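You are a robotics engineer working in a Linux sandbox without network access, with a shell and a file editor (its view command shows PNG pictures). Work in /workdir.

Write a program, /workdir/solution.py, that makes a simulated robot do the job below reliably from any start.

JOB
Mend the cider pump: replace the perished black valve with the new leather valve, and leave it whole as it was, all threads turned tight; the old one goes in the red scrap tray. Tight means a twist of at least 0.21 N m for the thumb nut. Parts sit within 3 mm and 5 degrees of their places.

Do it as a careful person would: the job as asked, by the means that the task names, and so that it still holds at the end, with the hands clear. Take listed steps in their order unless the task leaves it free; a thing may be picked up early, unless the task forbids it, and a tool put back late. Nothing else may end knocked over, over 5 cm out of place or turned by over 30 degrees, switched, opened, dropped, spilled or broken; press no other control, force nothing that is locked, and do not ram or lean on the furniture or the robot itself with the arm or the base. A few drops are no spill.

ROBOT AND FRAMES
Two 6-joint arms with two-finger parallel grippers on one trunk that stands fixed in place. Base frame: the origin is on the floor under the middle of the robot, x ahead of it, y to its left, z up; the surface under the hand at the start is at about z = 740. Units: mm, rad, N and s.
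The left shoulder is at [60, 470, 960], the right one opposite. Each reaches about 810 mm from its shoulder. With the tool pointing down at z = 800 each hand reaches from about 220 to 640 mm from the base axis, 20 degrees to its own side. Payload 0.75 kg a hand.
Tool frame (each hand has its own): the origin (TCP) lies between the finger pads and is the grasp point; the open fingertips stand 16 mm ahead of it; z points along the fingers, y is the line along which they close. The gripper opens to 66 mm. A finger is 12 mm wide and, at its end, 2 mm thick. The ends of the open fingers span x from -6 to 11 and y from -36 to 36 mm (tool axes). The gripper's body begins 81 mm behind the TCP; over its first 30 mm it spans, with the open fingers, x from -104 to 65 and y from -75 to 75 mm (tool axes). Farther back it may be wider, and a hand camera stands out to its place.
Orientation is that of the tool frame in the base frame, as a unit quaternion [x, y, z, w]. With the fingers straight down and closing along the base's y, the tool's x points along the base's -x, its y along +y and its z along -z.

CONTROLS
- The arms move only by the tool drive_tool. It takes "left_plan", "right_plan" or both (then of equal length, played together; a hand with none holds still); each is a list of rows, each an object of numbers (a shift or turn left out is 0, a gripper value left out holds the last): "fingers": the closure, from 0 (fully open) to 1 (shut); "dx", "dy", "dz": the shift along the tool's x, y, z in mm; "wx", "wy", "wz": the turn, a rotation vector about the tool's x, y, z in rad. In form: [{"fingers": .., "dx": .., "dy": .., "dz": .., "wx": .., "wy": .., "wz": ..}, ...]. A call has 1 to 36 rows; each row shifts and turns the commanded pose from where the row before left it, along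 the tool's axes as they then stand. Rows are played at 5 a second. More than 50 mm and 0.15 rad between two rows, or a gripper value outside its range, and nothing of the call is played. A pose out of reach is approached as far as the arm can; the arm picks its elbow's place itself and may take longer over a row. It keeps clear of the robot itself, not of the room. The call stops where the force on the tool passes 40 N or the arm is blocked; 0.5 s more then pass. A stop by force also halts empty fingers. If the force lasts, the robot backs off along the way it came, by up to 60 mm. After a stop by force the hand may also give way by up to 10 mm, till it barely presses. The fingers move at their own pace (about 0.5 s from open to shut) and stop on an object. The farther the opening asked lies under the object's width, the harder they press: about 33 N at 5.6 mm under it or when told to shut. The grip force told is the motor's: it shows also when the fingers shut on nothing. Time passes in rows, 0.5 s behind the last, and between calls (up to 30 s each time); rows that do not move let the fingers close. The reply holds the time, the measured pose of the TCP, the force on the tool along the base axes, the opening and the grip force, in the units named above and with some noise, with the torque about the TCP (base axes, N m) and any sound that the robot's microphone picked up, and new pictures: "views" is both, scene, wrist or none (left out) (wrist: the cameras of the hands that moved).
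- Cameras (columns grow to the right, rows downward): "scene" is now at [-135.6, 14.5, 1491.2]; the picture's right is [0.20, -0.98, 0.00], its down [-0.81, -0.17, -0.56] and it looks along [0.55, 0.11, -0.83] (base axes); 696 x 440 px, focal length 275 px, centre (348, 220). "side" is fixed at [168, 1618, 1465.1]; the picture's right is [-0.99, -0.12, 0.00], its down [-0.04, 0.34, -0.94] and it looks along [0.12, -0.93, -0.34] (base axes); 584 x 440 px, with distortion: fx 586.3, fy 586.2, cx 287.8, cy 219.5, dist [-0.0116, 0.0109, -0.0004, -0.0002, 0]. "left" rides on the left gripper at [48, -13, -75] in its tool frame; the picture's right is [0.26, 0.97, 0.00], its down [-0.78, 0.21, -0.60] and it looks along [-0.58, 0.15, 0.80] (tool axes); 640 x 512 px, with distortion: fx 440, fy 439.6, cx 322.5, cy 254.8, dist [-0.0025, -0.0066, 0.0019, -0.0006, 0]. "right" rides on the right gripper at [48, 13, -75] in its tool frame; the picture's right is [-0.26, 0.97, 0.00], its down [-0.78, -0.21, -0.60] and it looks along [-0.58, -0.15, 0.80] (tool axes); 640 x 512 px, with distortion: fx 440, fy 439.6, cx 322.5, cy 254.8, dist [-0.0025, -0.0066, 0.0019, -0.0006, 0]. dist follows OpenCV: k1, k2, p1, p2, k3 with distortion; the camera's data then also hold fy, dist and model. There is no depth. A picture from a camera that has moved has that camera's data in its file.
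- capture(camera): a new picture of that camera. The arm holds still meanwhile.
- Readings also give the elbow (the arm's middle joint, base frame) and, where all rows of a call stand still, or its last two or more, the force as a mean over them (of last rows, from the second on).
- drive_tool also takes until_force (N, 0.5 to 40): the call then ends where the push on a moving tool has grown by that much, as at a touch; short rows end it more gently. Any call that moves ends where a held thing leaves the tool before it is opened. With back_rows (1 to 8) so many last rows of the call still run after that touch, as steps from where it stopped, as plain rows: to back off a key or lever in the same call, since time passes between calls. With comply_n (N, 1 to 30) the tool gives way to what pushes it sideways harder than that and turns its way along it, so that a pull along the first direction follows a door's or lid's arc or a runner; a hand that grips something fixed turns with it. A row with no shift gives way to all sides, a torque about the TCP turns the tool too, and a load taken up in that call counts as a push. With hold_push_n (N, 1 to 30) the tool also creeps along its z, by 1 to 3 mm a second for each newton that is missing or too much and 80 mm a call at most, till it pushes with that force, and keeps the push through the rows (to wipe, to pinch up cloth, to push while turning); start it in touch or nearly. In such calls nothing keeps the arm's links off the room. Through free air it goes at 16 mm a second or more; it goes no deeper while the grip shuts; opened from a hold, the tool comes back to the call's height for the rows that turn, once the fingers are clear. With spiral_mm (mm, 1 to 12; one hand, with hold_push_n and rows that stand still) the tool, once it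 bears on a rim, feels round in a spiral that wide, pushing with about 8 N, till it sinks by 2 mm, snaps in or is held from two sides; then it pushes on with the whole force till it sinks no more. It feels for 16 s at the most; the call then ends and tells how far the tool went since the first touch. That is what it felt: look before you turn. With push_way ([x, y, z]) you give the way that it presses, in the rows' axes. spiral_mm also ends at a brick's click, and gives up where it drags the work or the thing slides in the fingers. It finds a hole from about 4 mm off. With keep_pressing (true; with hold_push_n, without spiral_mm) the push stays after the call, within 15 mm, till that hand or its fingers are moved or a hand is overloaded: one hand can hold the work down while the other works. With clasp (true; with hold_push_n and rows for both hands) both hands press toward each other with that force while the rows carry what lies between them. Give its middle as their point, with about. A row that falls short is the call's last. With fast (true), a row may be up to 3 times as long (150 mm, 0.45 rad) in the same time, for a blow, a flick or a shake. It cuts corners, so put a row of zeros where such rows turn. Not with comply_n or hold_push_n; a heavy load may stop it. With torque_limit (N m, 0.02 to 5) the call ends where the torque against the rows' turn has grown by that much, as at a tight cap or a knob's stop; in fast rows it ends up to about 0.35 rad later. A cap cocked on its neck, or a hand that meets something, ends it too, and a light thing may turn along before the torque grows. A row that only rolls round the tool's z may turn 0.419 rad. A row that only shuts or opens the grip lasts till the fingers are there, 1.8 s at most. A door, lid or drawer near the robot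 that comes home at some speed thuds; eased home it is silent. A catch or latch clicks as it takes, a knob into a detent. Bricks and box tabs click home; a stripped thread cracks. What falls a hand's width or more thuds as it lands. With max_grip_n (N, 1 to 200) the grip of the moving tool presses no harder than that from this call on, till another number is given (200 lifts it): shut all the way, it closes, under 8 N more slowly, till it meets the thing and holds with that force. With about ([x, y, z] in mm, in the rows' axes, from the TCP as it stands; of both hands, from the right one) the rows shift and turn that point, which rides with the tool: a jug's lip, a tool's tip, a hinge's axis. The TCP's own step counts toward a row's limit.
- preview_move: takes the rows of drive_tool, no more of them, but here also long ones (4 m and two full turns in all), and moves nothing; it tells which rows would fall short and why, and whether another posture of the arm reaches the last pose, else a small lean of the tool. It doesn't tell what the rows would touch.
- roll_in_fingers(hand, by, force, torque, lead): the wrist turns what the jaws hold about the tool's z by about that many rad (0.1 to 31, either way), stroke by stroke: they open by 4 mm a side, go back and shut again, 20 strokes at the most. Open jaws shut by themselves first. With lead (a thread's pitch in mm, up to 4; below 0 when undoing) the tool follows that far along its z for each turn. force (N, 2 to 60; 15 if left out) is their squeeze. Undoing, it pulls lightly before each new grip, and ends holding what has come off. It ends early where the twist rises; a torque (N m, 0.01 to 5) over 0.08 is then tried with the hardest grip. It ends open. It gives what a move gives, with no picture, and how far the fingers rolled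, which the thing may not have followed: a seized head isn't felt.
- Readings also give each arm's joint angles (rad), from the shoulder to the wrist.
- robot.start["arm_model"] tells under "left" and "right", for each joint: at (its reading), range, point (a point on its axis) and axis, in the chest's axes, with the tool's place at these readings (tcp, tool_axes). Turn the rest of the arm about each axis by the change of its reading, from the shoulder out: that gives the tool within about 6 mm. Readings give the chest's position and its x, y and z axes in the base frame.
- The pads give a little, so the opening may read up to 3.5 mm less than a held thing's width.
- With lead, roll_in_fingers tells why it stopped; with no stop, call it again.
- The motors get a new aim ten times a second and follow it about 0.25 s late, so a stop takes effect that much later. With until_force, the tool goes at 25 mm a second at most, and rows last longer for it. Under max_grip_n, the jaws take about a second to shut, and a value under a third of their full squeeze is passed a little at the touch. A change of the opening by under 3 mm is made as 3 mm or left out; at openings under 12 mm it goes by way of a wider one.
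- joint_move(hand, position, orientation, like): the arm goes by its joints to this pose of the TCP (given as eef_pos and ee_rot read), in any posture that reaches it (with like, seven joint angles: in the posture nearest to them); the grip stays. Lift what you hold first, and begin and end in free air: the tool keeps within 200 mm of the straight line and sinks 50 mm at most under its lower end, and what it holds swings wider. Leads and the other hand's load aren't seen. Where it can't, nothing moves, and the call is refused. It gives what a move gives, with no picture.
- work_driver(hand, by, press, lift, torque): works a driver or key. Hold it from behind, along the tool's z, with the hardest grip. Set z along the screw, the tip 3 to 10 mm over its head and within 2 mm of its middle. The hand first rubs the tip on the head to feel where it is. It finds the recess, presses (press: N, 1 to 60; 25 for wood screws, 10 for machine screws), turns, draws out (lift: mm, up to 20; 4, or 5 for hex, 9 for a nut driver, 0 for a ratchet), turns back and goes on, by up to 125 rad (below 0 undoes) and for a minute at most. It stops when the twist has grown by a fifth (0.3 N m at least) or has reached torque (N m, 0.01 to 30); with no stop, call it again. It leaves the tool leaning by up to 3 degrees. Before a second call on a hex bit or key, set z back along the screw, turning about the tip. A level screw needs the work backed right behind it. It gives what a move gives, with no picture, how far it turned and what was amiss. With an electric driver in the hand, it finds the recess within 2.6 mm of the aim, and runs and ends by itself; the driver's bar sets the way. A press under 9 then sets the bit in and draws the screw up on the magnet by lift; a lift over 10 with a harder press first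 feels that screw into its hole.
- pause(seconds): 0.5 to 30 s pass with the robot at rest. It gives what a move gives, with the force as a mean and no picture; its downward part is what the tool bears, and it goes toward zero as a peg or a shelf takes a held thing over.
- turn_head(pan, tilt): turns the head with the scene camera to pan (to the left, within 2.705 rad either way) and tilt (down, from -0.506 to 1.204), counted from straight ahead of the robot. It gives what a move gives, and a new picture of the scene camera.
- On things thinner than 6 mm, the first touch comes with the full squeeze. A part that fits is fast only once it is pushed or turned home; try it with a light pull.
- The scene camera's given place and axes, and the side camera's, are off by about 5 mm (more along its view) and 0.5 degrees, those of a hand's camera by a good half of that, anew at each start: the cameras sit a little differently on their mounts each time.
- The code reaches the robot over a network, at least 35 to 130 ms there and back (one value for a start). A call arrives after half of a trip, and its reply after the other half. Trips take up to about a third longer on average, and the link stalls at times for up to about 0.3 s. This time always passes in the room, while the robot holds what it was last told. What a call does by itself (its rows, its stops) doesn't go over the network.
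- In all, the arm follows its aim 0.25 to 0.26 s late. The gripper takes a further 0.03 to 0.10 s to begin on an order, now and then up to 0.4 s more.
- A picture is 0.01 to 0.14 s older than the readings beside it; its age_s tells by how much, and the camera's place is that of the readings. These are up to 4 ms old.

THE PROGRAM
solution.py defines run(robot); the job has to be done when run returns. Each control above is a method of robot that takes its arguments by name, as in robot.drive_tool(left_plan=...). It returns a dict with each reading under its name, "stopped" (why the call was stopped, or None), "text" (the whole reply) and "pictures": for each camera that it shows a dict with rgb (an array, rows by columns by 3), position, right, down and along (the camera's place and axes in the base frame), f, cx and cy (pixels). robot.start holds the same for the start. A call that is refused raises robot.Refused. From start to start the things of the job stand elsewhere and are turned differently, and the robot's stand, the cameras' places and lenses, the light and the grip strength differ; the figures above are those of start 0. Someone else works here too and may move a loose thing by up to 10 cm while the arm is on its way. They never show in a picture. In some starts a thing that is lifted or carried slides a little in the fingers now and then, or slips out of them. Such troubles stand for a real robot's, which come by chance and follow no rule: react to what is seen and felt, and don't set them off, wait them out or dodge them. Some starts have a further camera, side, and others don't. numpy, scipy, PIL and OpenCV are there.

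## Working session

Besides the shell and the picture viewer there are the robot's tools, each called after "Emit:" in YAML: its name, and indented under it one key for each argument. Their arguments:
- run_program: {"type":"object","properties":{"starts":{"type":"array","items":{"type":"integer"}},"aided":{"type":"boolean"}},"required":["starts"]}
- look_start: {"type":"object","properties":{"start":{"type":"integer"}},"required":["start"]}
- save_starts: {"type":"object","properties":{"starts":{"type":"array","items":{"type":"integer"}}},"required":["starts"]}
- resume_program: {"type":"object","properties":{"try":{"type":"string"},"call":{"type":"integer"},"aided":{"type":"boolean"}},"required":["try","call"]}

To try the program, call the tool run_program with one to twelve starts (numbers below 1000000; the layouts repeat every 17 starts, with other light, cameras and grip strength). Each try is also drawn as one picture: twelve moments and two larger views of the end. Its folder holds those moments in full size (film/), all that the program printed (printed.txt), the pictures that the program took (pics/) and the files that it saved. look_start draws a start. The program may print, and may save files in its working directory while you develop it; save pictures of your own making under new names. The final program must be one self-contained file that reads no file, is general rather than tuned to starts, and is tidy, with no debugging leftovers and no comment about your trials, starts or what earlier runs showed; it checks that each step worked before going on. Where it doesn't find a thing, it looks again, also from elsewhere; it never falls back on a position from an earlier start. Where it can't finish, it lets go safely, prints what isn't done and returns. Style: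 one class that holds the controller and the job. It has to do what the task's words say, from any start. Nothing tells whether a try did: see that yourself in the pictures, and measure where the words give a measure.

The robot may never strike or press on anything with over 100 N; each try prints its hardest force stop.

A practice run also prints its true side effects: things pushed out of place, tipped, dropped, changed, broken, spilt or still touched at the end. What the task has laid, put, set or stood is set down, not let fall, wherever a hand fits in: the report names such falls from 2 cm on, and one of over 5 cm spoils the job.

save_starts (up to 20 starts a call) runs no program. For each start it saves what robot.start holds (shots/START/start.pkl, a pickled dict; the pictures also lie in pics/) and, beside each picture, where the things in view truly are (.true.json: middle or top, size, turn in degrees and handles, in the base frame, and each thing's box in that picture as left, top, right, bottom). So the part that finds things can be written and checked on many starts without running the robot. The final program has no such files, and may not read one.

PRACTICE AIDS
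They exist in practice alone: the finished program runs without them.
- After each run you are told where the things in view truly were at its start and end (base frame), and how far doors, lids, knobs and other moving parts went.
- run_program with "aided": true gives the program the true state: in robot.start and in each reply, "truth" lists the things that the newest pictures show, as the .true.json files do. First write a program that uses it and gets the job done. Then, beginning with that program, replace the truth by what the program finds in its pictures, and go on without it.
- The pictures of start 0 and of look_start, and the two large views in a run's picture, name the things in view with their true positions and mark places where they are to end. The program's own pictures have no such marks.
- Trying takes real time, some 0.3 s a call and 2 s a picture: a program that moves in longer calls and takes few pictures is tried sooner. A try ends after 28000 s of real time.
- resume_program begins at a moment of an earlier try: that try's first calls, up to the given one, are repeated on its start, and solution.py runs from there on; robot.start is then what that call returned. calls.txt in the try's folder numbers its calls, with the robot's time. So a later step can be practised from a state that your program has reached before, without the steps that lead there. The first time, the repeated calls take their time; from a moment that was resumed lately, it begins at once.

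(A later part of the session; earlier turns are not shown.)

```bash
cd /workdir; cat src/f_body.py src/m_core.py src/n_world.py
```

```text
# ---------------------------------------------------------------- the room that a hand takes up

# Cross sections of a finger along the tool's z: z, least and most x, least and most y beyond the half opening.
FINGER_SECTIONS = np.array([(-76, -21, 21, 0, 24), (-62, -27, 28, 4, 24), (-46, -27, 28, 5, 23),
                            (-20, -15, 19, 3, 14), (0, -8, 13, 1, 6.5), (16.4, -2, 8, 0, 1.5)], float)
HAND_BOXES = [((-21, -75, -104), (21, 75, -74)), ((-104, -27, -142), (-50, 27, -88)),
              ((-50, -20, -136), (-21, 20, -96)), ((21, -28, -95), (62, 28, -66)),
              ((-32, -32, -160), (45, 32, -104)), ((-32, -32, -222), (32, 32, -160))]
HAND_SKIN = skin([Record(place=frame(np.add(low, high) / 2), half=np.subtract(high, low) / 2)
                  for low, high in HAND_BOXES], 9.0)


def finger_skin():
    points = []
    for z in np.linspace(FINGER_SECTIONS[0, 0], FINGER_SECTIONS[-1, 0], 19):
        x0, x1, y0, y1 = (np.interp(z, FINGER_SECTIONS[:, 0], column) for column in FINGER_SECTIONS.T[1:])
        points += [(x, y, z) for x in np.linspace(x0, x1, int((x1 - x0) / 6) + 2) for y in (y0, y1)]
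        points += [(x, (y0 + y1) / 2, z) for x in (x0, x1)]
    return np.array(points)


FINGER_SKIN = finger_skin()


def hand_skin(width, tips=True):
    fingers = FINGER_SKIN if tips else FINGER_SKIN[FINGER_SKIN[:, 2] < 3]
    return np.vstack([HAND_SKIN] + [finger_points(fingers, width, side) for side in (-1, 1)])


def room(arm, joints, tool, points, scene):
    """How much room the forearm and the points (tool axes) have, in margins, which grow away from the TCP."""
    elbow, wrist = forward(arm, joints)[1][[2, 4]]
    margins = np.r_[2 + 0.05 * np.linalg.norm(points, axis=1), [12] * 6]
    girths = np.r_[np.zeros(len(points)), [36] * 6]
    points = np.vstack([apply(tool, points), np.linspace(wrist, elbow, 6)])
    least = min(3.0, np.min((points[:, 2] - TABLE - girths) / margins))
    behind = points[:, 0] < 280
    if behind.any():
        least = min(least, np.min((distance(ROBOT, np.eye(4), points[behind]) - girths[behind]) / margins[behind]))
    for thing, pose in scene:
        away, reach = points - pose[:3, 3], girths + 3 * margins
        near = (np.hypot(away[:, 0], away[:, 1]) < thing.radius + reach) & (away[:, 2] < thing.top + reach)
        if near.any():
            least = min(least, np.min((distance(thing.solids, pose, points[near]) - girths[near]) / margins[near]))
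    return least


def turned(hold, angle, upright):
    """The hold turned anticlockwise about the part's axis, or else about the tool's own."""
    return standing(0, 0, 0, angle) @ hold if upright else hold @ standing(0, 0, 0, -angle)


def longest_run(flags):
    """Where the longest run of true flags begins, and how long it is."""
    changes = np.flatnonzero(np.diff(np.r_[0, flags, 0]))
    return max(zip(changes[::2], changes[1::2] - changes[::2]), key=lambda run: run[1], default=(0, 0))


def safest(merits):
    """Of merits all round a circle, the best one among good neighbours."""
    near = sum(np.roll(np.maximum(merits, 0), shift) * (9 - abs(shift)) for shift in range(-8, 9))
    return int(np.argmax(merits + near / 400))


# ---------------------------------------------------------------- the controller and the job

SIDES = {'left': 1, 'right': -1}
FULL_WIDTH = 66.0
FOOT_SPREAD = np.array([50, 50, 0.5])
TURNS = np.arange(-31, 32) * 0.1
# A detour goes back along the fingers, up, toward the shoulder and aside, and leans the tool outward.
SHORT_DETOURS = [(back, up, inward, 0, 0) for back, up, inward in (
    (0, 0, 0), (50, 0, 0), (0, 50, 0), (0, 15, 60), (70, 60, 0), (0, 75, 70), (0, 140, 0), (0, 130, 130), (0, 230, 40))]
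WIDE_DETOURS = SHORT_DETOURS + list(product((0,), (25, 90, 170), (0, 80), (-110, 0, 110), (0, 0.4)))
LOOKOUTS = [(x, y) for x in (300, 470) for y in (-360, -60, 60, 360)]
PARKING = [(x, y) for x in range(285, 450, 32) for y in range(-440, 441, 40)]
STROKE_LEANS = (0.0, 0.04, 0.08, 0.13, 0.19, 0.26, 0.33, 0.4, 0.5, 0.6)
TIGHT, FIRM = 0.25, 0.34
BARREL_WEIGHT = 3.6


class PumpMender:
    """Controls both arms and does the job.

    A LookupError names a part that is not as expected and has to be looked for; a RuntimeError ends the job."""

    def __init__(self, robot):
        self.robot, self.now = robot, robot.start
        chest = frame(self.now['chest position'], np.array(self.now['chest axes']).T)
        self.arms = {hand: make_arm(self.now['arm_model'][hand], chest) for hand in SIDES}
        self.motors = {hand: Record(aim=self.joints(hand), pivot=self.read(hand)[:3, 3], lag=LAG_MEAN,
                                    doubt=np.diag(LAG_SPREAD ** 2), fixed_at=self.joints(hand), resting=False)
                       for hand in SIDES}
        size = len(ERROR_SPREAD)
        self.slots = {'left': slice(0, size), 'right': slice(size, 2 * size), 'foot': slice(2 * size, None)}
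        self.belief = np.zeros(2 * size + 3)
        self.doubt = np.diag(np.r_[ERROR_SPREAD, ERROR_SPREAD, FOOT_SPREAD] ** 2)
        self.mounts, self.things = {}, {}

    # ------------------------------------------------------------ where the hands are

    def read(self, hand):
        return frame(self.now[hand + '_eef_pos'], Rotation.from_quat(self.now[hand + '_ee_rot']).as_matrix())

    def joints(self, hand):
        coarse, fine = np.array(self.now[hand + '_joint angles'])[MOVING], solve(self.arms[hand], self.read(hand))
        return fine if fine is not None and np.abs(fine - coarse).max() < 0.03 else coarse

    def width(self, hand):
        return float(self.now[hand + '_width'])

    def tool_at(self, hand, joints):
        """The best guess of the tool's true pose at these joint readings."""
        read = forward(self.arms[hand], joints)[0]
        return nudged(read, error_terms(self.arms[hand], joints) @ self.belief[self.slots[hand]], read[:3, 3])

    def tool(self, hand):
        read, terms = self.read(hand), error_terms(self.arms[hand], self.joints(hand))
        return nudged(read, terms @ self.belief[self.slots[hand]], read[:3, 3])

    def joints_for(self, hand, pose):
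        """The joint readings at which the tool truly is at the pose; None if it is out of reach."""
        arm = self.arms[hand]
        joints = solve(arm, pose)
        for _ in range(3):
            if joints is not None:
                offset = error_terms(arm, joints) @ self.belief[self.slots[hand]]
                joints = solve(arm, nudged(pose, -offset, pose[:3, 3]))
        return joints

    def learn(self, hand, seen, middle):
        """Takes a fit of the pump's foot into the belief about the hand's offsets and the foot's place."""
        foot, tool, joints = self.pose('foot'), self.tool(hand), self.joints(hand)
        drift = np.zeros(len(self.belief))
        travelled = min(1.0, 0.05 + np.linalg.norm(joints - self.motors[hand].fixed_at))
        drift[self.slots[hand]][-6:], drift[self.slots['foot']] = travelled * ERROR_REST ** 2, (0.05, 0.05, 4e-6)
        self.doubt, self.motors[hand].fixed_at = self.doubt + np.diag(drift), joints
        pivot = apply(seen.pose, middle)
        slope = np.zeros((6, len(self.belief)))
        slope[:, self.slots[hand]] = -carried(pivot - tool[:3, 3]) @ error_terms(self.arms[hand], joints)
        slope[:, self.slots['foot']] = carried(pivot - foot[:3, 3])[:, [0, 1, 5]]
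        noise = 4 * np.linalg.inv(seen.weight)
        surprise = np.r_[pivot - apply(foot, middle), turn_of(seen.pose @ inverse(foot))]
        if surprise @ np.linalg.solve(slope @ self.doubt @ slope.T + noise, surprise) > 40:
            self.doubt[self.slots['foot'], self.slots['foot']] += np.diag(FOOT_SPREAD ** 2)
        gain = self.doubt @ slope.T @ np.linalg.inv(slope @ self.doubt @ slope.T + noise)
        self.belief = self.belief + gain @ surprise
        self.doubt = self.doubt - gain @ slope @ self.doubt
        x, y, yaw = self.belief[self.slots['foot']]
        self.note('foot', 'table', standing(x, y, TABLE, yaw))

    # ------------------------------------------------------------ driving the joints

    def drive(self, hand, rows, **options):
        self.now, motors = self.robot.drive_tool(**{hand + '_plan': rows}, **options), self.motors[hand]
        motors.resting = False
        if self.now['stopped']:
            motors.aim, motors.pivot = self.joints(hand), self.read(hand)[:3, 3]
            forget(motors, 0, 0.0)
        return self.now['stopped']

    def send(self, hand, aims, **options):
        """Leads the motors' aim through the joint angles."""
        motors = self.motors[hand]
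        poses = [forward(self.arms[hand], joints)[0] for joints in [motors.aim] + list(aims)]
        rows, motors.aim = rows_through(between(poses, 49.0, 0.148)), aims[-1]
        for first in range(0, len(rows), 36):
            if self.drive(hand, rows[first:first + 36], **options):
                break
        return self.now['stopped']

    def lag_slopes(self, hand, joints, ways, pull=0.0):
        weight = BARREL_WEIGHT * (self.holder('barrel') == hand)
        sag, play = lag_terms(self.arms[hand], joints, self.motors[hand].pivot, weight + pull)
        return sag + np.reshape(ways, (-1, 1)) * play

    def aim_for(self, hand, joints, ways, pull=0.0):
        """The aim at which the joints, going in these ways, come to rest at these angles."""
        return joints + self.lag_slopes(hand, joints, ways, pull) @ self.motors[hand].lag

    def note_lag(self, hand, ways, before):
        """Learns the lag from where the joints came to rest after a free move in the given ways."""
        motors, joints = self.motors[hand], self.joints(hand)
        forget(motors, 6, np.exp(-0.03 - np.linalg.norm(joints - before)))
        slopes = self.lag_slopes(hand, joints, ways)
        for joint in np.flatnonzero(ways):
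            way, slope = ways[joint], slopes[joint]
            surprise = motors.aim[joint] - joints[joint] - slope @ motors.lag
            if abs(joints[joint] - before[joint]) < 0.0012:
                surprise = way * max(way * surprise + JERK[joint], 0)
            spread = slope @ motors.doubt @ slope + JERK[joint] ** 2
            gain = motors.doubt @ slope / max(spread, surprise ** 2 / 6)
            motors.lag = motors.lag + gain * surprise
            motors.doubt = motors.doubt - np.outer(gain, slope @ motors.doubt)

    def glide(self, hand, path, pace, free=True, pull=0.0, **options):
        """Leads the joints along the path, taking up their play; only a free move teaches their lag."""
        before = self.joints(hand)
        path = paced(self.arms[hand], [before] + path, pace)
        slack, aims = np.zeros(6), []
        for last, joints in zip([before] + list(path), path):
            slack = np.clip(slack + (joints - last) / 0.002, -1, 1)
            aims.append(self.aim_for(hand, joints, slack, pull))
        stopped = self.send(hand, aims, **options)
        if free and not stopped:
            self.note_lag(hand, np.trunc(slack), before)
        return stopped

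    def straight(self, hand, start, goal):
        """The joint path that takes the tool straight to the goal; None if it leaves the arm's reach."""
        path = [self.joints_for(hand, pose) for pose in between([start, goal], 18.0, 0.1)[1:]]
        return None if any(joints is None for joints in path) else path

    def swing(self, hand, start, goal):
        """The joint path to the goal on which all joints turn evenly."""
        first, last = self.joints_for(hand, start), self.joints_for(hand, goal)
        if first is None or last is None:
            return None
        return list(np.linspace(first, last, int(np.linalg.norm(last - first) / 0.06) + 2)[1:])

    def move(self, hand, goal, pace=12.0):
        path = self.straight(hand, self.tool(hand), goal)
        if path is None:
            raise RuntimeError(f'a pose is out of the reach of the {hand} arm')
        return self.glide(hand, path, pace)

    def edge(self, hand, goal, within, point, pull=None):
        """One small step to the goal with as few joints as will do; with a pull, the hand may meet something."""
        tool, before, scale = self.tool(hand), self.joints(hand), np.repeat(within, (2, 1, 2, 1))
        slopes = carried(tool[:3, :3] @ point) @ forward(self.arms[hand], before)[2]
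        step = best_step(slopes / scale[:, None], gap(tool, goal, point) / scale)
        brink = self.aim_for(hand, before, np.sign(step), pull or 0.0)
        if not self.send(hand, [brink + 0.3 * step, brink + step]) and pull is None:
            self.note_lag(hand, np.sign(step), before)

    def settle(self, hand, goal, within, point=(0, 0, 0), tries=8):
        """Edges the tool to the goal: within is how far the point may lie aside and up, and it may tilt and turn."""
        for _ in range(tries):
            if np.linalg.norm(gap(self.tool(hand), goal, point) / np.repeat(within, (2, 1, 2, 1))) < 1:
                break
            self.edge(hand, goal, within, point)

    def slide(self, hand, goal, point, end, force=2.0):
        """Edges straight to the height end over the goal, with up to that force where it sticks; gives the height."""
        height, stuck = -gap(self.tool(hand), goal, point)[2], 0
        way = np.sign(end - height)
        while way * (end - height) > 1 and stuck < 4:
            stride = min(4.5, way * (end - height)) + 2 * (stuck > 0)
            self.edge(hand, backed(goal, up=height + way * stride), (1, 2, 0.02, 0.02), point,
                      way * force * max(stuck - 1, 0) / 2)
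            height, before = -gap(self.tool(hand), goal, point)[2], height
            stuck = stuck + 1 if way * (height - before) < 1.2 else max(stuck - 1, 0)
        return height

    def relax(self, hand):
        """Takes all push off the joints, so that they neither press nor creep."""
        self.send(hand, [self.aim_for(hand, self.joints(hand), 0)])

    def swivel(self, hand, point, angle, press=0.0, **options):
        """Turns the tool about the upright through a point of it, pressing down with that force."""
        tool = self.tool(hand)
        path = [self.joints_for(hand, nudged(tool, np.r_[-UP * press * min(1, 4 * share), UP * angle * share],
                                             apply(tool, point))) for share in np.arange(1, 9) / 8]
        return self.glide(hand, [joints for joints in path if joints is not None], 14, False, -press, **options)

    def roll(self, hand, angle, before=(), after=(), **options):
        """Rolls the wrist alone, between other rows; anticlockwise, where the tool points down."""
        arm, motors, count = self.arms[hand], self.motors[hand], int(abs(angle) / 0.4) + 1
        motors.aim = motors.aim - (0, 0, 0, 0, 0, angle * arm.axes[5] @ arm.tool[:3, 2])
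        return self.drive(hand, [*before, *[{'wz': -angle / count}] * count, *after], **options)

    def jaws(self, hand, width):
        self.drive(hand, [{'fingers': float(np.clip(1 - width / FULL_WIDTH, 0, 1))}])
        return self.width(hand)

    # ------------------------------------------------------------ where the parts are

    def pose(self, name):
        if name == 'table':
            return np.eye(4)
        if name in SIDES:
            return self.tool(name)
        return self.pose(self.things[name].parent) @ self.things[name].place

    def note(self, name, parent, pose):
        self.things[name] = Record(parent=parent, place=inverse(self.pose(parent)) @ pose)

    def group(self, name):
        """The part or hand, with all that rests on it."""
        return [name] + [member for child, thing in self.things.items() if thing.parent == name
                         for member in self.group(child)]

    def holder(self, name):
        return next((hand for hand in SIDES if name in self.group(hand)), None)

    def scene(self, without=()):
        return [(PARTS[name], self.pose(name)) for name in self.things if name not in without]

    def shape(self, name):
        """The names and solids of what is fitted to a picture together with the part."""
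        names = [member for member in self.group(name) if member in (name, 'barrel', 'head', 'knob')]
        back = inverse(self.pose(name))
        return names, [solid for member in names for solid in placed(PARTS[member].solids, back @ self.pose(member))]

    # ------------------------------------------------------------ looking

    def calibrate_cameras(self):
        for hand in SIDES:
            picture = self.now['pictures'][hand]
            self.mounts[hand], _ = calibrate(picture, inverse(self.read(hand)) @ camera_pose(picture), self.width(hand))

    def view(self, hand):
        picture = self.robot.capture(camera=hand)['pictures'][hand]
        view = make_view(picture, self.tool(hand) @ self.mounts[hand])
        mask_fingers(view, self.mounts[hand], self.width(hand))
        return view

    def match(self, view, name, guesses, spread, reach, alone=False):
        """The best fit of a part near one of the guesses; None if the picture doesn't show it there."""
        names, solids = ([name], PARTS[name].solids) if alone else self.shape(name)
        others = [(thing.solids, pose) for thing, pose in self.scene(names + ['dish'])]
        fits = [fit(view, solids, guess, np.repeat(spread, (2, 1, 2, 1)), others, reach) for guess in guesses]
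        colour = PARTS[name].colour * (1 if len(guesses) > 1 else 0.4)
        fits = [seen for seen in fits if seen.quality >= PARTS[name].quality and seen.colour >= colour
                and seen.count >= (90 if name == 'foot' else 25)]
        return max(fits, key=lambda seen: seen.quality + seen.colour / 2, default=None)

    def discover(self, view, name):
        """Searches the whole picture for a part that stands on the table, and notes it if it is there."""
        guesses = scan(view, self.shape(name)[1], PARTS[name].yaws, 4)
        seen = self.match(view, name, guesses, (25, 20, 0.08, 0.2 if len(PARTS[name].yaws) > 1 else 0.001), 24)
        if seen is None or abs(seen.pose[2, 3] - TABLE) > 45:
            return False
        x, y, z = seen.pose[:3, 3]
        if name == 'foot':
            self.belief[self.slots['foot']] = x, y, heading(seen.pose[:3, 0])
            self.doubt[self.slots['foot'], self.slots['foot']] += np.diag(FOOT_SPREAD ** 2)
            z = TABLE
        self.note(name, 'table', standing(x, y, z, heading(seen.pose[:3, 0])))
        return True

    def fix(self, hand, view):
        """Learns from the picture how the hand stands to the pump."""
        for reach in (21, 75):
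            seen = self.match(view, 'foot', [self.pose('foot')], (25, 25, 0.1, 0.1), reach)
            if seen is not None:
                self.learn(hand, seen, middle_of(self.shape('foot')[1]))
                view.pose = self.tool(hand) @ self.mounts[hand]
                return
        raise LookupError('foot')

    def sight(self, hand, name, view=None):
        """Looks at a part that is not in the hand and notes where it stands."""
        view = view or self.view(hand)
        parent = self.things[name].parent
        if name in self.group('foot'):
            self.fix(hand, view)
            if name not in ('guard', 'new valve') or parent != 'foot':
                return
        turning = 0.1 if name in ('tray', 'barrel') else 0.001
        for reach in (24, 90):
            spread, reach = ((3, 0.3, 0.003, 0.001), 18) if parent == 'foot' else ((15, 8, 0.02, turning), reach)
            seen = self.match(view, name, [self.pose(name)], spread, reach)
            if seen is not None:
                return self.note(name, parent, standing(*seen.pose[:3, 3], heading(seen.pose[:3, 0])))
        raise LookupError(name)

    def check_hold(self, hand, name, view):
        """Makes sure that the part is still in the fingers, and notes how it sits there."""
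        least, most = PARTS[name].widths
        if not least < self.width(hand) < most:
            raise LookupError(name)
        seen = self.match(view, name, [self.pose(name)], (2.5, 4, 0.03, 0.001), 30, alone=True)
        if seen is not None:
            self.note(name, hand, seen.pose)

    def gaze(self, hand, target, distance):
        """Brings the hand's camera to that distance from the target, looking at it between the jaws."""
        mount, radial = self.mounts[hand], heading(target - self.arms[hand].shoulder)
        if len(self.group(hand)) == 1 and self.width(hand) < FULL_WIDTH - 3:
            self.jaws(hand, FULL_WIDTH)
        for lean, share in product((0.0, 0.25, 0.5), (0.5, 0, 1)):
            axes = aimed(share * radial, lean)
            tool = frame(target - axes @ (mount[:3, :3] @ unit((0, -0.08, 1)) * distance + mount[:3, 3]), axes)
            if self.merit(hand, [tool], self.outside(hand), self.scene(self.group(hand))) > 0.95:
                self.travel(hand, tool)
                return True
        return False

    def seek(self, name):
        """Looks over the table, beginning where the part was last thought to be, till it is found."""
        last = self.pose(name)[:2, 3]
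        spots = sorted(LOOKOUTS, key=lambda spot: np.linalg.norm(spot - last))
        for distance, (x, y) in product((450, 370), [last] + spots):
            hand = 'left' if y >= 0 else 'right'
            if self.holder('barrel') == hand or not self.gaze(hand, np.array([x, y, TABLE + 50]), distance):
                continue
            if self.discover(self.view(hand), name) and self.confirm(name):
                return
        raise RuntimeError(f'I cannot find the {name}')

    def confirm(self, name):
        """Has a second, nearer look at a part that seems to have been found."""
        middle = self.pose(name)[:3, 3] + UP * PARTS[name].top / 2
        hand = 'left' if middle[1] >= 0 else 'right'
        try:
            self.gaze(hand, middle, 330 if name == 'foot' else 280)
            self.sight(hand, name)
        except LookupError:
            return False
        return True
```

```bash
cd /workdir; cat src/o_plan.py
```

```text
    # ------------------------------------------------------------ finding room

    def outside(self, hand):
        """Points, in the tool's axes, all over the hand and what it holds."""
        back = inverse(self.tool(hand))
        return np.vstack([hand_skin(self.width(hand))] + [apply(back @ self.pose(name), PARTS[name].skin)
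                                                          for name in self.group(hand)[1:]])

    def merit(self, hand, tools, points, scene):
        """From 1 down, how well the arm reaches all the poses and how much room it has there."""
        arm, worst, postures = self.arms[hand], 1.0, []
        for tool in tools:
            postures.append(self.joints_for(hand, tool))
            worst = min(worst, ease(arm, postures[-1]) / (0.3 if tool is tools[0] else 0.12))
            if worst < 0.2:
                return worst
        for tool, joints in zip(tools, postures):
            worst = min(worst, room(arm, joints, tool, points, scene))
            if worst < 0.2:
                break
        return worst

    def merits(self, hand, name, tools):
        """The merit and the joints of each pose for gripping the part or letting go; the wrist stays off the back."""
        thing = PARTS[name]
        points, scene = hand_skin(thing.opening, tips=False), self.scene(self.group(name))
        merits = [-1.0 if tool[0, 2] < -0.15 and tool[0, 3] - 230 * tool[0, 2] > 490 else
                  self.merit(hand, [tool, backed(tool, up=thing.lift), backed(tool, thing.standoff)], points, scene)
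                  for tool in tools]
        return np.array(merits), np.array([self.joints_for(hand, tool) if merit > 0 else np.zeros(6)
                                           for tool, merit in zip(tools, merits)])

    def strain(self, name, first, last):
        """What it costs in merit to carry the part from one posture to another; the barrel has to stay upright."""
        change = np.abs(last - first).max(-1)
        return 0.03 * change + (change > 1.9) * (name == 'barrel')

    def best_turn(self, name, parent, place, turns):
        """The turn of its place at which the held part is best set down, and the merit of that."""
        hand, places = self.holder(name), [place @ standing(0, 0, 0, angle) for angle in turns]
        merits, postures = self.merits(hand, name, [self.goal(name, parent, option) for option in places])
        merits = merits - self.strain(name, self.joints(hand), postures)
        return places[safest(merits)], merits.max()

    def passable(self, hand, path, ends, points, scene):
        """Whether the path keeps room enough, but for what it lacks close to its ends (pairs of place and room)."""
        arm, lean = self.arms[hand], self.tool(hand)[2, :3]
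        if path is None or np.abs(np.diff(path, axis=0)).max(initial=0) > 0.4:
            return False
        for joints in path[2::4] + path[::4] + path[1::2]:
            tool = self.tool_at(hand, joints)
            needed = min([1.8] + [slack - 0.3 + np.linalg.norm(tool[:3, 3] - place) / 45 for place, slack in ends])
            tilted = self.holder('barrel') == hand and np.linalg.norm(tool[2, :3] - lean) > 0.15
            if ease(arm, joints) < 0.02 or tilted or room(arm, joints, tool, points, scene) < needed:
                return False
        return True

    def route(self, hand, goal):
        """A clear way to the goal as joint paths: drawing back, crossing over, and coming in."""
        start, points, scene = self.tool(hand), self.outside(hand), self.scene(self.group(hand))
        ends = [(tool[:3, 3], room(self.arms[hand], self.joints(hand), tool, points, scene)) for tool in (start, goal)]
        for detours in (SHORT_DETOURS, WIDE_DETOURS):
            ways = [[(start, [], 0)], [(goal, [], 0)]]
            for (found, end), (back, up, inward, aside, lean) in product(zip(ways, (start, goal)), detours[1:]):
                way = heading(self.arms[hand].shoulder - end[:3, 3])
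                via, sideways = backed(end, back, up), level(way + np.pi / 2)
                via = nudged(via, np.r_[level(way) * inward + sideways * aside, sideways * lean], via[:3, 3])
                leg = self.straight(hand, start, via) if end is start else self.straight(hand, via, goal)
                if self.passable(hand, leg, ends, points, scene):
                    found.append((via, leg, back + up + inward + abs(aside) + 200 * lean))
            pairs = sorted(product(*ways), key=lambda pair: pair[0][2] + pair[1][2])
            for ((first, leaving, _), (last, coming, _)), crossing in product(pairs, (self.straight, self.swing)):
                across = crossing(hand, first, last)
                if self.passable(hand, across, ends, points, scene):
                    return leaving, across, coming
        raise RuntimeError(f'I find no clear way for the {hand} hand')

    def travel(self, hand, goal):
        self.rest('left' if hand == 'right' else 'right')
        self.follow(hand, goal)

    def follow(self, hand, goal):
        paces = (12, 16, 12) if self.holder('barrel') == hand else (22, 38, 22)
        for path, pace in zip(self.route(hand, goal), paces):
            if path and self.glide(hand, path, pace):
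                raise LookupError('foot')

    def rest(self, hand):
        """Takes the hand out of the way, high up on its own side."""
        if not self.motors[hand].resting:
            self.follow(hand, frame((300, 380 * SIDES[hand], 1060), DOWN))
            self.motors[hand].resting = True

    def parking(self, name):
        """Free places on the table for the part, the handiest first."""
        here, size = self.pose(name)[:2, 3], PARTS[name].radius
        scene, places = self.scene(self.group(name)), []
        for x, y in PARKING:
            spot = np.array([[x, y, TABLE + 3], [x, y, TABLE + 20]])
            free = min(distance(thing.solids, pose, spot).min() for thing, pose in scene) - size
            cost = np.linalg.norm(spot[0, :2] - here) + 3 * max(0, 70 - free) + 2 * max(0, 180 - abs(y))
            if name == 'barrel':
                cost += sum(8 * max(0, 230 - np.linalg.norm(spot[0, :2] - self.pose(site)[:2, 3] + (60, 0)))
                            for site in ('foot', 'dish', 'tray')) + 5 * max(0, 240 - abs(y))
            elif name in NUTS:
                cost -= 1.5 * x
            if free > 25:
                places.append((cost, x, y))
        return [standing(x, y, TABLE) for _, x, y in sorted(places)]

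    def grip_for(self, name, targets, hands, keep_yaw=False, leans=None):
        """The hand and hold that take the part from where it stands to the first target that serves."""
        source, best, tables = self.pose(name), Record(merit=0.45, hand=None), {}
        for target, lean, hand in product(targets, leans or PARTS[name].leans, hands):
            holds = [grasp(name, way, lean) for way in TURNS]
            if (hand, lean) not in tables:
                tables[hand, lean] = self.merits(hand, name, [source @ hold for hold in holds])
            here, first = tables[hand, lean]
            here = np.where((name == 'barrel') & (np.abs(TURNS - np.pi / 2) > 0.35), -1, here)
            if here.max() <= best.merit:
                continue
            there, last = self.merits(hand, name, [target @ hold for hold in holds])
            merits = np.minimum(here[:, None], there) - self.strain(name, first[:, None], last)
            merits = merits.diagonal() if keep_yaw else merits.max(1)
            if merits.max() > best.merit:
                best = Record(merit=merits.max() + 0.05, hand=hand, hold=holds[safest(merits)], target=target)
            if best.merit > 0.85:
                break
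        return best if best.hand else None

    def own_hands(self, name):
        """Both hands, the one on the part's side first."""
        aside = self.pose(name)[1, 3] - (self.pose('foot')[1, 3] if name in NUTS else 0)
        return sorted(SIDES, key=lambda hand: -SIDES[hand] * aside)

    def turning(self, name, hands, arcs):
        """The best strokes for a nut, by rolling an upright wrist or in true arcs about the rod; None if none."""
        seat, scene = self.pose('foot') @ SEATS[name][1], self.scene([name])
        points, best = hand_skin(PARTS[name].opening, tips=False), None
        longest = 1.1 if arcs else 1.3
        for lean, hand in product(STROKE_LEANS if arcs else STROKE_LEANS[:3], hands):
            bonus = -8 * lean - 0.15 * hands.index(hand)
            radial = heading(-apply(inverse(seat), self.arms[hand].shoulder))
            for slant in (0.0,) if arcs or not lean else (0.0, -0.35, 0.35, -0.7, 0.7):
                if best and best.score > longest + bonus - 0.01:
                    break
                base = grasp(name, radial + slant, lean)
                first, count = longest_run([
                    ease(self.arms[hand], self.joints_for(hand, backed(tool, PARTS[name].standoff, 7))) > 0.05
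                    and self.merit(hand, [tool, backed(tool, up=7)], points, scene) > 0.6
                    for tool in (seat @ turned(base, way, arcs) for way in TURNS)])
                span = min(0.1 * (count - 1), longest)
                if span > 0.55 and (not best or span + bonus > best.score):
                    best = Record(score=span + bonus, hand=hand, span=span, lean=lean, arcs=arcs,
                                  hold=turned(base, TURNS[first] + 0.05 * (count - 1), arcs))
        return best

    def strokes_for(self, name, rolls=True):
        hands = self.own_hands(name)
        strokes = rolls and self.turning(name, hands, False) or self.turning(name, hands, True)
        if strokes is None:
            raise RuntimeError(f'neither hand can turn the {name}')
        return strokes
```

```bash
cd /workdir; cat src/p_job.py src/z_run.py
```

```text
    # ------------------------------------------------------------ taking and putting

    def approach(self, hand, name, hold):
        """Brings the open jaws round the part, looking at it twice on the way in."""
        self.jaws(hand, PARTS[name].opening)
        for _ in range(4):
            planned = self.pose(name)
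            self.travel(hand, backed(planned @ hold, PARTS[name].standoff))
            self.sight(hand, name)
            if np.linalg.norm(gap(planned, self.pose(name), (0, 0, 0))[:3]) < 14:
                break
            if self.merits(hand, name, [self.pose(name) @ hold])[0].max() < 0.3:
                raise LookupError(None)
        near = backed(self.pose(name) @ hold, 0.6 * PARTS[name].standoff)
        self.move(hand, near)
        self.settle(hand, near, (2, 4, 0.04, 0.04), tries=3)
        self.sight(hand, name)
        self.move(hand, backed(self.pose(name) @ hold, 2), pace=9)
        self.centre(hand, name, hold)

    def centre(self, hand, name, hold):
        self.settle(hand, self.pose(name) @ hold, (1.2, 1.6, 0.03, 0.03), PARTS[name].pad)
        self.relax(hand)

    def clamp(self, hand, name):
        least, most = PARTS[name].widths
        if not least < self.jaws(hand, 0) < most:
            self.withdraw(hand, name)
            raise LookupError(name)

    def withdraw(self, hand, name):
        self.jaws(hand, PARTS[name].opening)
        self.move(hand, backed(self.tool(hand), 0.75 * PARTS[name].standoff))

    def lift(self, hand, name):
        """Takes the part in the shut jaws over from what it stood on."""
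        start, stood = self.tool(hand), self.things[name]
        place = inverse(start) @ self.pose(name)
        place[1, 3] -= apply(place, UP * PARTS[name].height)[1]
        self.things[name] = Record(parent=hand, place=place)
        if name == 'barrel':
            height = self.slide(hand, start, (0, 0, 0), 31 if stood.parent == 'foot' else 8, force=2.5)
            if height < 26 and stood.parent == 'foot':
                self.slide(hand, start, (0, 0, 0), -5)
                self.release(name, stood.parent, stood.place)
                raise LookupError(None)
            self.things['knob'].place = SUNK_KNOB
        self.move(hand, backed(start, up=PARTS[name].lift), pace=7)
        self.check_hold(hand, name, self.view(hand))

    def take(self, name, grip):
        self.approach(grip.hand, name, grip.hold)
        self.clamp(grip.hand, name)
        self.lift(grip.hand, name)

    def goal(self, name, parent, place):
        """The tool's pose that has the held part at a place on the parent."""
        return self.pose(parent) @ place @ inverse(self.things[name].place)

    def point(self, name, height=0.0):
        """A point on the axis of the held part, in the tool's axes."""
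        return apply(self.things[name].place, UP * height)

    def review(self, hand, name, parent):
        """Looks at the held part and at what it is to stand on."""
        view = self.view(hand)
        if parent != 'table':
            self.sight(hand, parent, view)
        self.check_hold(hand, name, view)
        return view

    def bring(self, name, parent, place, turns):
        """Carries the held part to just over its place, at the best of the turns; gives the place so turned."""
        hand = self.holder(name)
        for _ in range(4):
            chosen, merit = self.best_turn(name, parent, place, turns)
            if merit < 0.15:
                raise LookupError(None)
            planned = self.goal(name, parent, chosen)
            self.travel(hand, backed(planned, up=PARTS[name].lift))
            self.review(hand, name, parent)
            if np.linalg.norm(gap(planned, self.goal(name, parent, chosen), self.point(name))[:3]) < 12:
                return chosen
        raise LookupError(parent)

    def release(self, name, parent, place):
        hand, pose, target = self.holder(name), self.pose(name), self.pose(parent) @ place
        self.note(name, parent, standing(*pose[:2, 3], target[2, 3], heading(pose[:3, 0])))
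        self.relax(hand)
        self.withdraw(hand, name)
        self.sight(hand, name)

    def put(self, name, parent, place, keep_yaw=False):
        """Sets the held part down at a place on the parent."""
        hand, exact = self.holder(name), parent == 'foot'
        place = self.bring(name, parent, place, [0.0] if keep_yaw else TURNS)
        if name == 'barrel' and exact:
            self.insert_barrel(hand)
            return self.release(name, parent, place)
        for _ in range(4):
            hover = backed(self.goal(name, parent, place), up=17 if exact else 8)
            self.move(hand, hover, pace=7)
            self.settle(hand, hover, (1.5 if exact else 5, 3, 0.025, 0.04), self.point(name))
            if exact:
                self.review(hand, name, parent)
                self.settle(hand, backed(self.goal(name, parent, place), up=11), (0.8, 2.5, 0.025, 0.03), self.point(name))
            height = self.slide(hand, self.goal(name, parent, place), self.point(name), -5 if exact else -14)
            if height < (3 if exact else 9):
                return self.release(name, parent, place)
        raise LookupError(None)

    def persist(self, step, *arguments):
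        """Tries a step until it says that it is done, setting right what goes amiss on the way."""
        amiss = []
        for _ in range(8):
            try:
                while amiss:
                    self.recover(amiss[-1])
                    amiss.pop()
                if step(*arguments):
                    return
            except LookupError as trouble:
                amiss = [name for name in amiss if name != trouble.args[0]] + [trouble.args[0]]
        raise RuntimeError(f'it went wrong too often with the {arguments[0]}')

    def recover(self, name):
        """Looks for a part that was not where it should be, and frees the hands."""
        hand = self.holder(name)
        if hand:
            self.note(name, 'table', standing(*self.pose(name)[:2, 3], TABLE))
        if name:
            self.seek(name)
        for hand in SIDES:
            for held in self.group(hand)[1:2]:
                self.set_aside(held)

    def set_aside(self, name):
        for enough, spot in product((0.85, 0.4), self.parking(name)):
            if self.best_turn(name, 'table', spot, TURNS)[1] > enough:
                return self.put(name, 'table', spot)
        raise RuntimeError(f'there is no room for the {name}')

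    def park(self, name):
        """Takes a part off the pump and stands it on the table."""
        if self.things[name].parent != 'table':
            grip = self.grip_for(name, self.parking(name), self.own_hands(name))
            if grip is None:
                raise RuntimeError(f'I cannot get at the {name}')
            self.take(name, grip)
            self.put(name, 'table', grip.target)
        return True

    def fetch(self, name, target, hands, keep_yaw=False, leans=None):
        """Takes up a part so that it can go to the target, passing it across the table if one hand can't do both."""
        for _ in range(3):
            grip = self.grip_for(name, [target], hands, keep_yaw, leans)
            if grip is not None:
                return self.take(name, grip)
            self.pass_across(name, target, hands, leans)
        raise RuntimeError(f'I cannot get the {name} to its place')

    def pass_across(self, name, target, hands, leans):
        now = self.things[name]
        ends = [self.arms[hand].shoulder for hand in SIDES] if len(hands) > 1 else [self.arms[hands[0]].shoulder]
        for spot in sorted(self.parking(name), key=lambda spot: np.linalg.norm(spot[:3, 3] - ends, axis=1).max())[:30]:
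            self.things[name] = Record(parent='table', place=spot)
            onward = self.grip_for(name, [target], hands, leans=leans)
            self.things[name] = now
            grip = onward and self.grip_for(name, [spot], self.own_hands(name))
            if grip and min(grip.merit, onward.merit) > 0.55:
                self.take(name, grip)
                return self.put(name, 'table', spot)
        raise RuntimeError(f'I find no place to pass the {name} across')

    def install(self, name, parent, place, within):
        """Brings a part to its place on the parent; tells whether it stands within so many mm of it."""
        keep_yaw = name in ('guard', 'barrel')
        self.fetch(name, self.pose(parent) @ place, self.own_hands(name), keep_yaw)
        self.put(name, parent, place, keep_yaw)
        return np.linalg.norm(self.things[name].place[:2, 3] - place[:2, 3]) < within

    # ------------------------------------------------------------ the barrel, with the head and plunger on it

    def check_head(self, hand, free):
        """Notes how the loose head lies on the held barrel; gives the gap under it, which is none if it is free."""
        view = self.review(hand, 'barrel', 'foot')
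        seen = self.match(view, 'head', [self.pose('head')], (3, 3, 0.02, 0.06), 24, alone=True)
        if seen is None:
            return 0.0
        place = inverse(self.pose('barrel')) @ seen.pose
        self.things['head'].place = standing(*place[:2, 3], 100, heading(place[:3, 0]))
        if free:
            self.things['barrel'].place = self.things['barrel'].place @ frame(UP * (place[2, 3] - 100))
        return place[2, 3] - 100

    def insert_barrel(self, hand):
        """Threads the barrel over the guard, the head's ears over the rods, and the barrel into its socket."""
        seat = SEATS['barrel'][1]
        for attempt in range(8):
            self.check_head(hand, free=True)
            upright = standing(0, 0, 0, -heading(self.things['head'].place[:3, 0]))
            aside = level(2.4 * attempt) * min(attempt, 2) * 0.8
            over_guard = self.goal('barrel', 'foot', frame(aside + self.things['guard'].place[:3, 3]) @ upright)
            self.settle(hand, backed(over_guard, up=31), (0.9, 2, 0.015, 0.02), self.point('barrel'))
            if self.slide(hand, over_guard, self.point('barrel'), 21, 1.0) < 24.5 and self.thread_ears(hand):
                seated = self.goal('barrel', 'foot', seat @ upright)
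                self.settle(hand, backed(seated, up=7), (0.9, 2, 0.015, 0.03), self.point('barrel'), tries=4)
                if self.slide(hand, seated, self.point('barrel'), -5) < 2.7:
                    self.things['knob'].place = SEATS['knob'][1]
                    return
            self.settle(hand, backed(over_guard, up=33), (2.5, 3, 0.03, 0.03), self.point('barrel'), tries=4)
        raise LookupError(None)

    def thread_ears(self, hand):
        for attempt in range(6):
            self.check_head(hand, free=True)
            aside = level(2.4 * attempt) * min(attempt, 2) * 0.5
            head = frame(aside) @ SEATS['barrel'][1] @ SEATS['head'][1]
            goal = self.goal('barrel', 'foot', head @ inverse(self.things['head'].place))
            point = self.point('barrel', 100)
            self.settle(hand, backed(goal, up=20), (0.8, 2, 0.02, 0.012), point)
            self.slide(hand, goal, point, 9, 1.5)
            if self.check_head(hand, free=False) < 3:
                return True
            self.settle(hand, backed(goal, up=21), (2, 2, 0.03, 0.03), point, tries=4)
        return False

    # ------------------------------------------------------------ the nuts

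    def wind(self, name, angle):
        place = self.things[name].place
        place[2, 3] = np.clip(place[2, 3] + angle * THREAD_PITCH / (2 * np.pi), SEATS[name][1][2, 3], ROD_TOP)

    def turns_to(self, name, height):
        """The angle by which a nut has to be turned to stand at that height on its rod."""
        return (height - self.things[name].place[2, 3]) / THREAD_PITCH * 2 * np.pi

    def recentre(self, hand, name, hold):
        self.jaws(hand, PARTS[name].opening)
        self.sight(hand, name)
        self.move(hand, self.pose(name) @ hold, pace=30)
        self.centre(hand, name, hold)

    def twist(self, name, strokes, angle, **options):
        """Turns the gripped nut anticlockwise by the angle."""
        hand = strokes.hand
        if strokes.arcs:
            stopped = self.swivel(hand, (inverse(self.tool(hand)) @ self.pose(name))[:3, 3], angle, **options)
        else:
            stopped = self.roll(hand, angle, **options)
        if self.width(hand) < PARTS[name].widths[0]:
            self.withdraw(hand, name)
            raise LookupError('foot')
        self.wind(name, angle)
        return stopped

    def spin(self, name, strokes, way, most):
        """Takes a nut on its rod and yields each time that it is gripped anew for a stroke in that way."""
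        hand, angle = strokes.hand, way * strokes.span
        first = turned(strokes.hold, -angle / 2, strokes.arcs)
        self.approach(hand, name, first)
        self.clamp(hand, name)
        for count in range(1, int(most / strokes.span) + 2):
            yield angle
            if strokes.arcs or count % 7 == 0 or self.now['stopped'] or self.width(hand) > PARTS[name].widths[1]:
                self.recentre(hand, name, first)
                self.clamp(hand, name)
            else:
                self.roll(hand, -angle, [{'fingers': 1 - (PARTS[name].opening - 2) / FULL_WIDTH}], [{}, {'fingers': 1.0}])
        self.withdraw(hand, name)

    def comes_away(self, hand):
        """Pulls lightly at the nut in the jaws; tells whether it follows."""
        start = self.tool(hand)
        self.edge(hand, backed(start, up=3), (2, 1, 0.05, 0.05), (0, 0, 0), pull=2.5)
        if self.tool(hand)[2, 3] - start[2, 3] > 5:
            return True
        self.relax(hand)
        return False

    def unscrew(self, name):
        """Turns a nut off its rod and stands it on the table; an upright hand may turn it on past the rod's end."""
        if self.things[name].parent != 'foot':
            return True
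        strokes = self.strokes_for(name)
        hand = strokes.hand
        for angle in self.spin(name, strokes, 1, self.turns_to(name, ROD_TOP) + 14):
            self.twist(name, strokes, angle)
            if self.turns_to(name, ROD_TOP) < (6 if strokes.arcs else 0.1):
                held = inverse(self.tool(hand)) @ self.pose(name)
                if self.comes_away(hand):
                    self.note(name, 'foot', self.tool(hand) @ held)
                    self.lift(hand, name)
                    self.set_aside(name)
                    return True
        self.wind(name, -12)
        return False

    def start_thread(self, name):
        """Sets a nut on the tip of its rod and turns it till the thread has caught."""
        if self.things[name].parent == 'foot':
            return True
        tip = frame((SEATS[name][1][0, 3], 0, ROD_TOP))
        plans = filter(None, (self.turning(name, [hand], arcs=True) for hand in SIDES))
        direct = [arcs for arcs in plans if self.grip_for(name, [self.pose('foot') @ tip], [arcs.hand], leans=[arcs.lean])]
        arcs = max(direct, key=lambda plan: plan.score) if direct else self.strokes_for(name, rolls=False)
        hand, first = arcs.hand, turned(arcs.hold, arcs.span / 2, True)
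        self.fetch(name, self.pose('foot') @ tip, [hand], leans=[arcs.lean])
        way = heading(first[:3, 1]) - heading(inverse(self.things[name].place)[:3, 1])
        place = self.bring(name, 'foot', tip, [way])
        for _ in range(6):
            self.move(hand, backed(self.goal(name, 'foot', place), up=6), pace=8)
            for _ in range(2):
                self.review(hand, name, 'foot')
                self.settle(hand, backed(self.goal(name, 'foot', place), up=4), (0.7, 1.8, 0.03, 0.06), self.point(name))
            self.slide(hand, self.goal(name, 'foot', place), self.point(name), -5)
            self.swivel(hand, self.point(name), -arcs.span, press=1.5)
            if not self.comes_away(hand):
                self.things[name] = Record(parent='foot', place=tip)
                self.withdraw(hand, name)
                return True
        raise LookupError(None)

    def tighten(self, name):
        """Turns a nut down to the head, and then on in small steps till the wrist feels it tight."""
        strokes, seat = self.strokes_for(name), SEATS[name][1][2, 3]
        for angle in self.spin(name, strokes, -1, 25 - self.turns_to(name, seat)):
            near = self.turns_to(name, seat) > -10
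            if self.twist(name, strokes, angle, **({'torque_limit': 0.15} if near else {})) and near:
                self.recentre(strokes.hand, name, turned(strokes.hold, strokes.span / 2, strokes.arcs))
                tight = self.wring(name, strokes) >= TIGHT + 0.2 * strokes.lean
                self.jaws(strokes.hand, PARTS[name].opening)
                if tight:
                    self.withdraw(strokes.hand, name)
                    return True
        return False

    def wring(self, name, strokes):
        """Turns the nut on by small steps; gives the greatest twist that it took."""
        hand, most = strokes.hand, 0.0
        self.clamp(hand, name)
        for _ in range(int(strokes.span / 0.1)):
            self.twist(name, strokes, -0.1)
            most = max(most, -self.read(hand)[:3, 2] @ self.now[hand + '_wrist_torque'])
            if most > FIRM + 0.2 * strokes.lean:
                break
        self.relax(hand)
        return most

    # ------------------------------------------------------------ the job

    def survey(self):
        """Finds the pump, the new valve and the tray."""
        self.calibrate_cameras()
        for name, y in (('foot', 0), ('new valve', 330), ('tray', -330)):
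            self.note(name, 'table', standing(np.mean(BENCH[0]), y, 0))
        for name, (parent, place) in SEATS.items():
            self.things[name] = Record(parent=parent, place=place.copy())
        for name in ('foot', 'tray', 'new valve'):
            self.seek(name)
        self.note('dish', 'table', standing(*self.pose('new valve')[:2, 3], TABLE))
        for hand in SIDES:
            if self.gaze(hand, self.pose('foot')[:3, 3] + UP * 90, 300):
                self.sight(hand, 'foot')
        return True

    def steps(self):
        valve_seat = SEATS['old valve']
        return ([('find the parts', lambda _: self.survey(), 'search')]
                + [(f'take off the {nut}', self.unscrew, nut) for nut in NUTS]
                + [('lift off the barrel, plunger and head', self.park, 'barrel'),
                   ('take out the valve guard', self.park, 'guard'),
                   ('lay the old valve in the scrap tray', self.install, 'old valve', 'tray', TRAY_FLOOR, 25),
                   ('seat the new valve', self.install, 'new valve', *valve_seat, 2.7),
                   ('put back the valve guard', self.install, 'guard', *SEATS['guard'], 1.8),
                   ('put back the barrel, plunger and head', self.install, 'barrel', *SEATS['barrel'], 5)]
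                + [(f'start the {nut} on its rod', self.start_thread, nut) for nut in NUTS[::-1]]
                + [(f'tighten the {nut}', self.tighten, nut) for nut in NUTS])

    def let_go(self):
        """Sets down whatever is still held, and takes the hands clear."""
        for hand in SIDES:
            try:
                for name in self.group(hand)[1:2]:
                    self.set_aside(name)
                self.rest(hand)
            except (LookupError, RuntimeError, self.robot.Refused) as trouble:
                print(f'The {hand} hand could not be cleared: {trouble}')

    def mend(self):
        steps = self.steps()
        try:
            while steps:
                self.persist(*steps[0][1:])
                print('Done:', steps.pop(0)[0])
        except (LookupError, RuntimeError, self.robot.Refused) as trouble:
            print(f'Stopped, as {trouble}. Not done:', '; '.join(step[0] for step in steps))
        self.let_go()


def run(robot):
    PumpMender(robot).mend()
```

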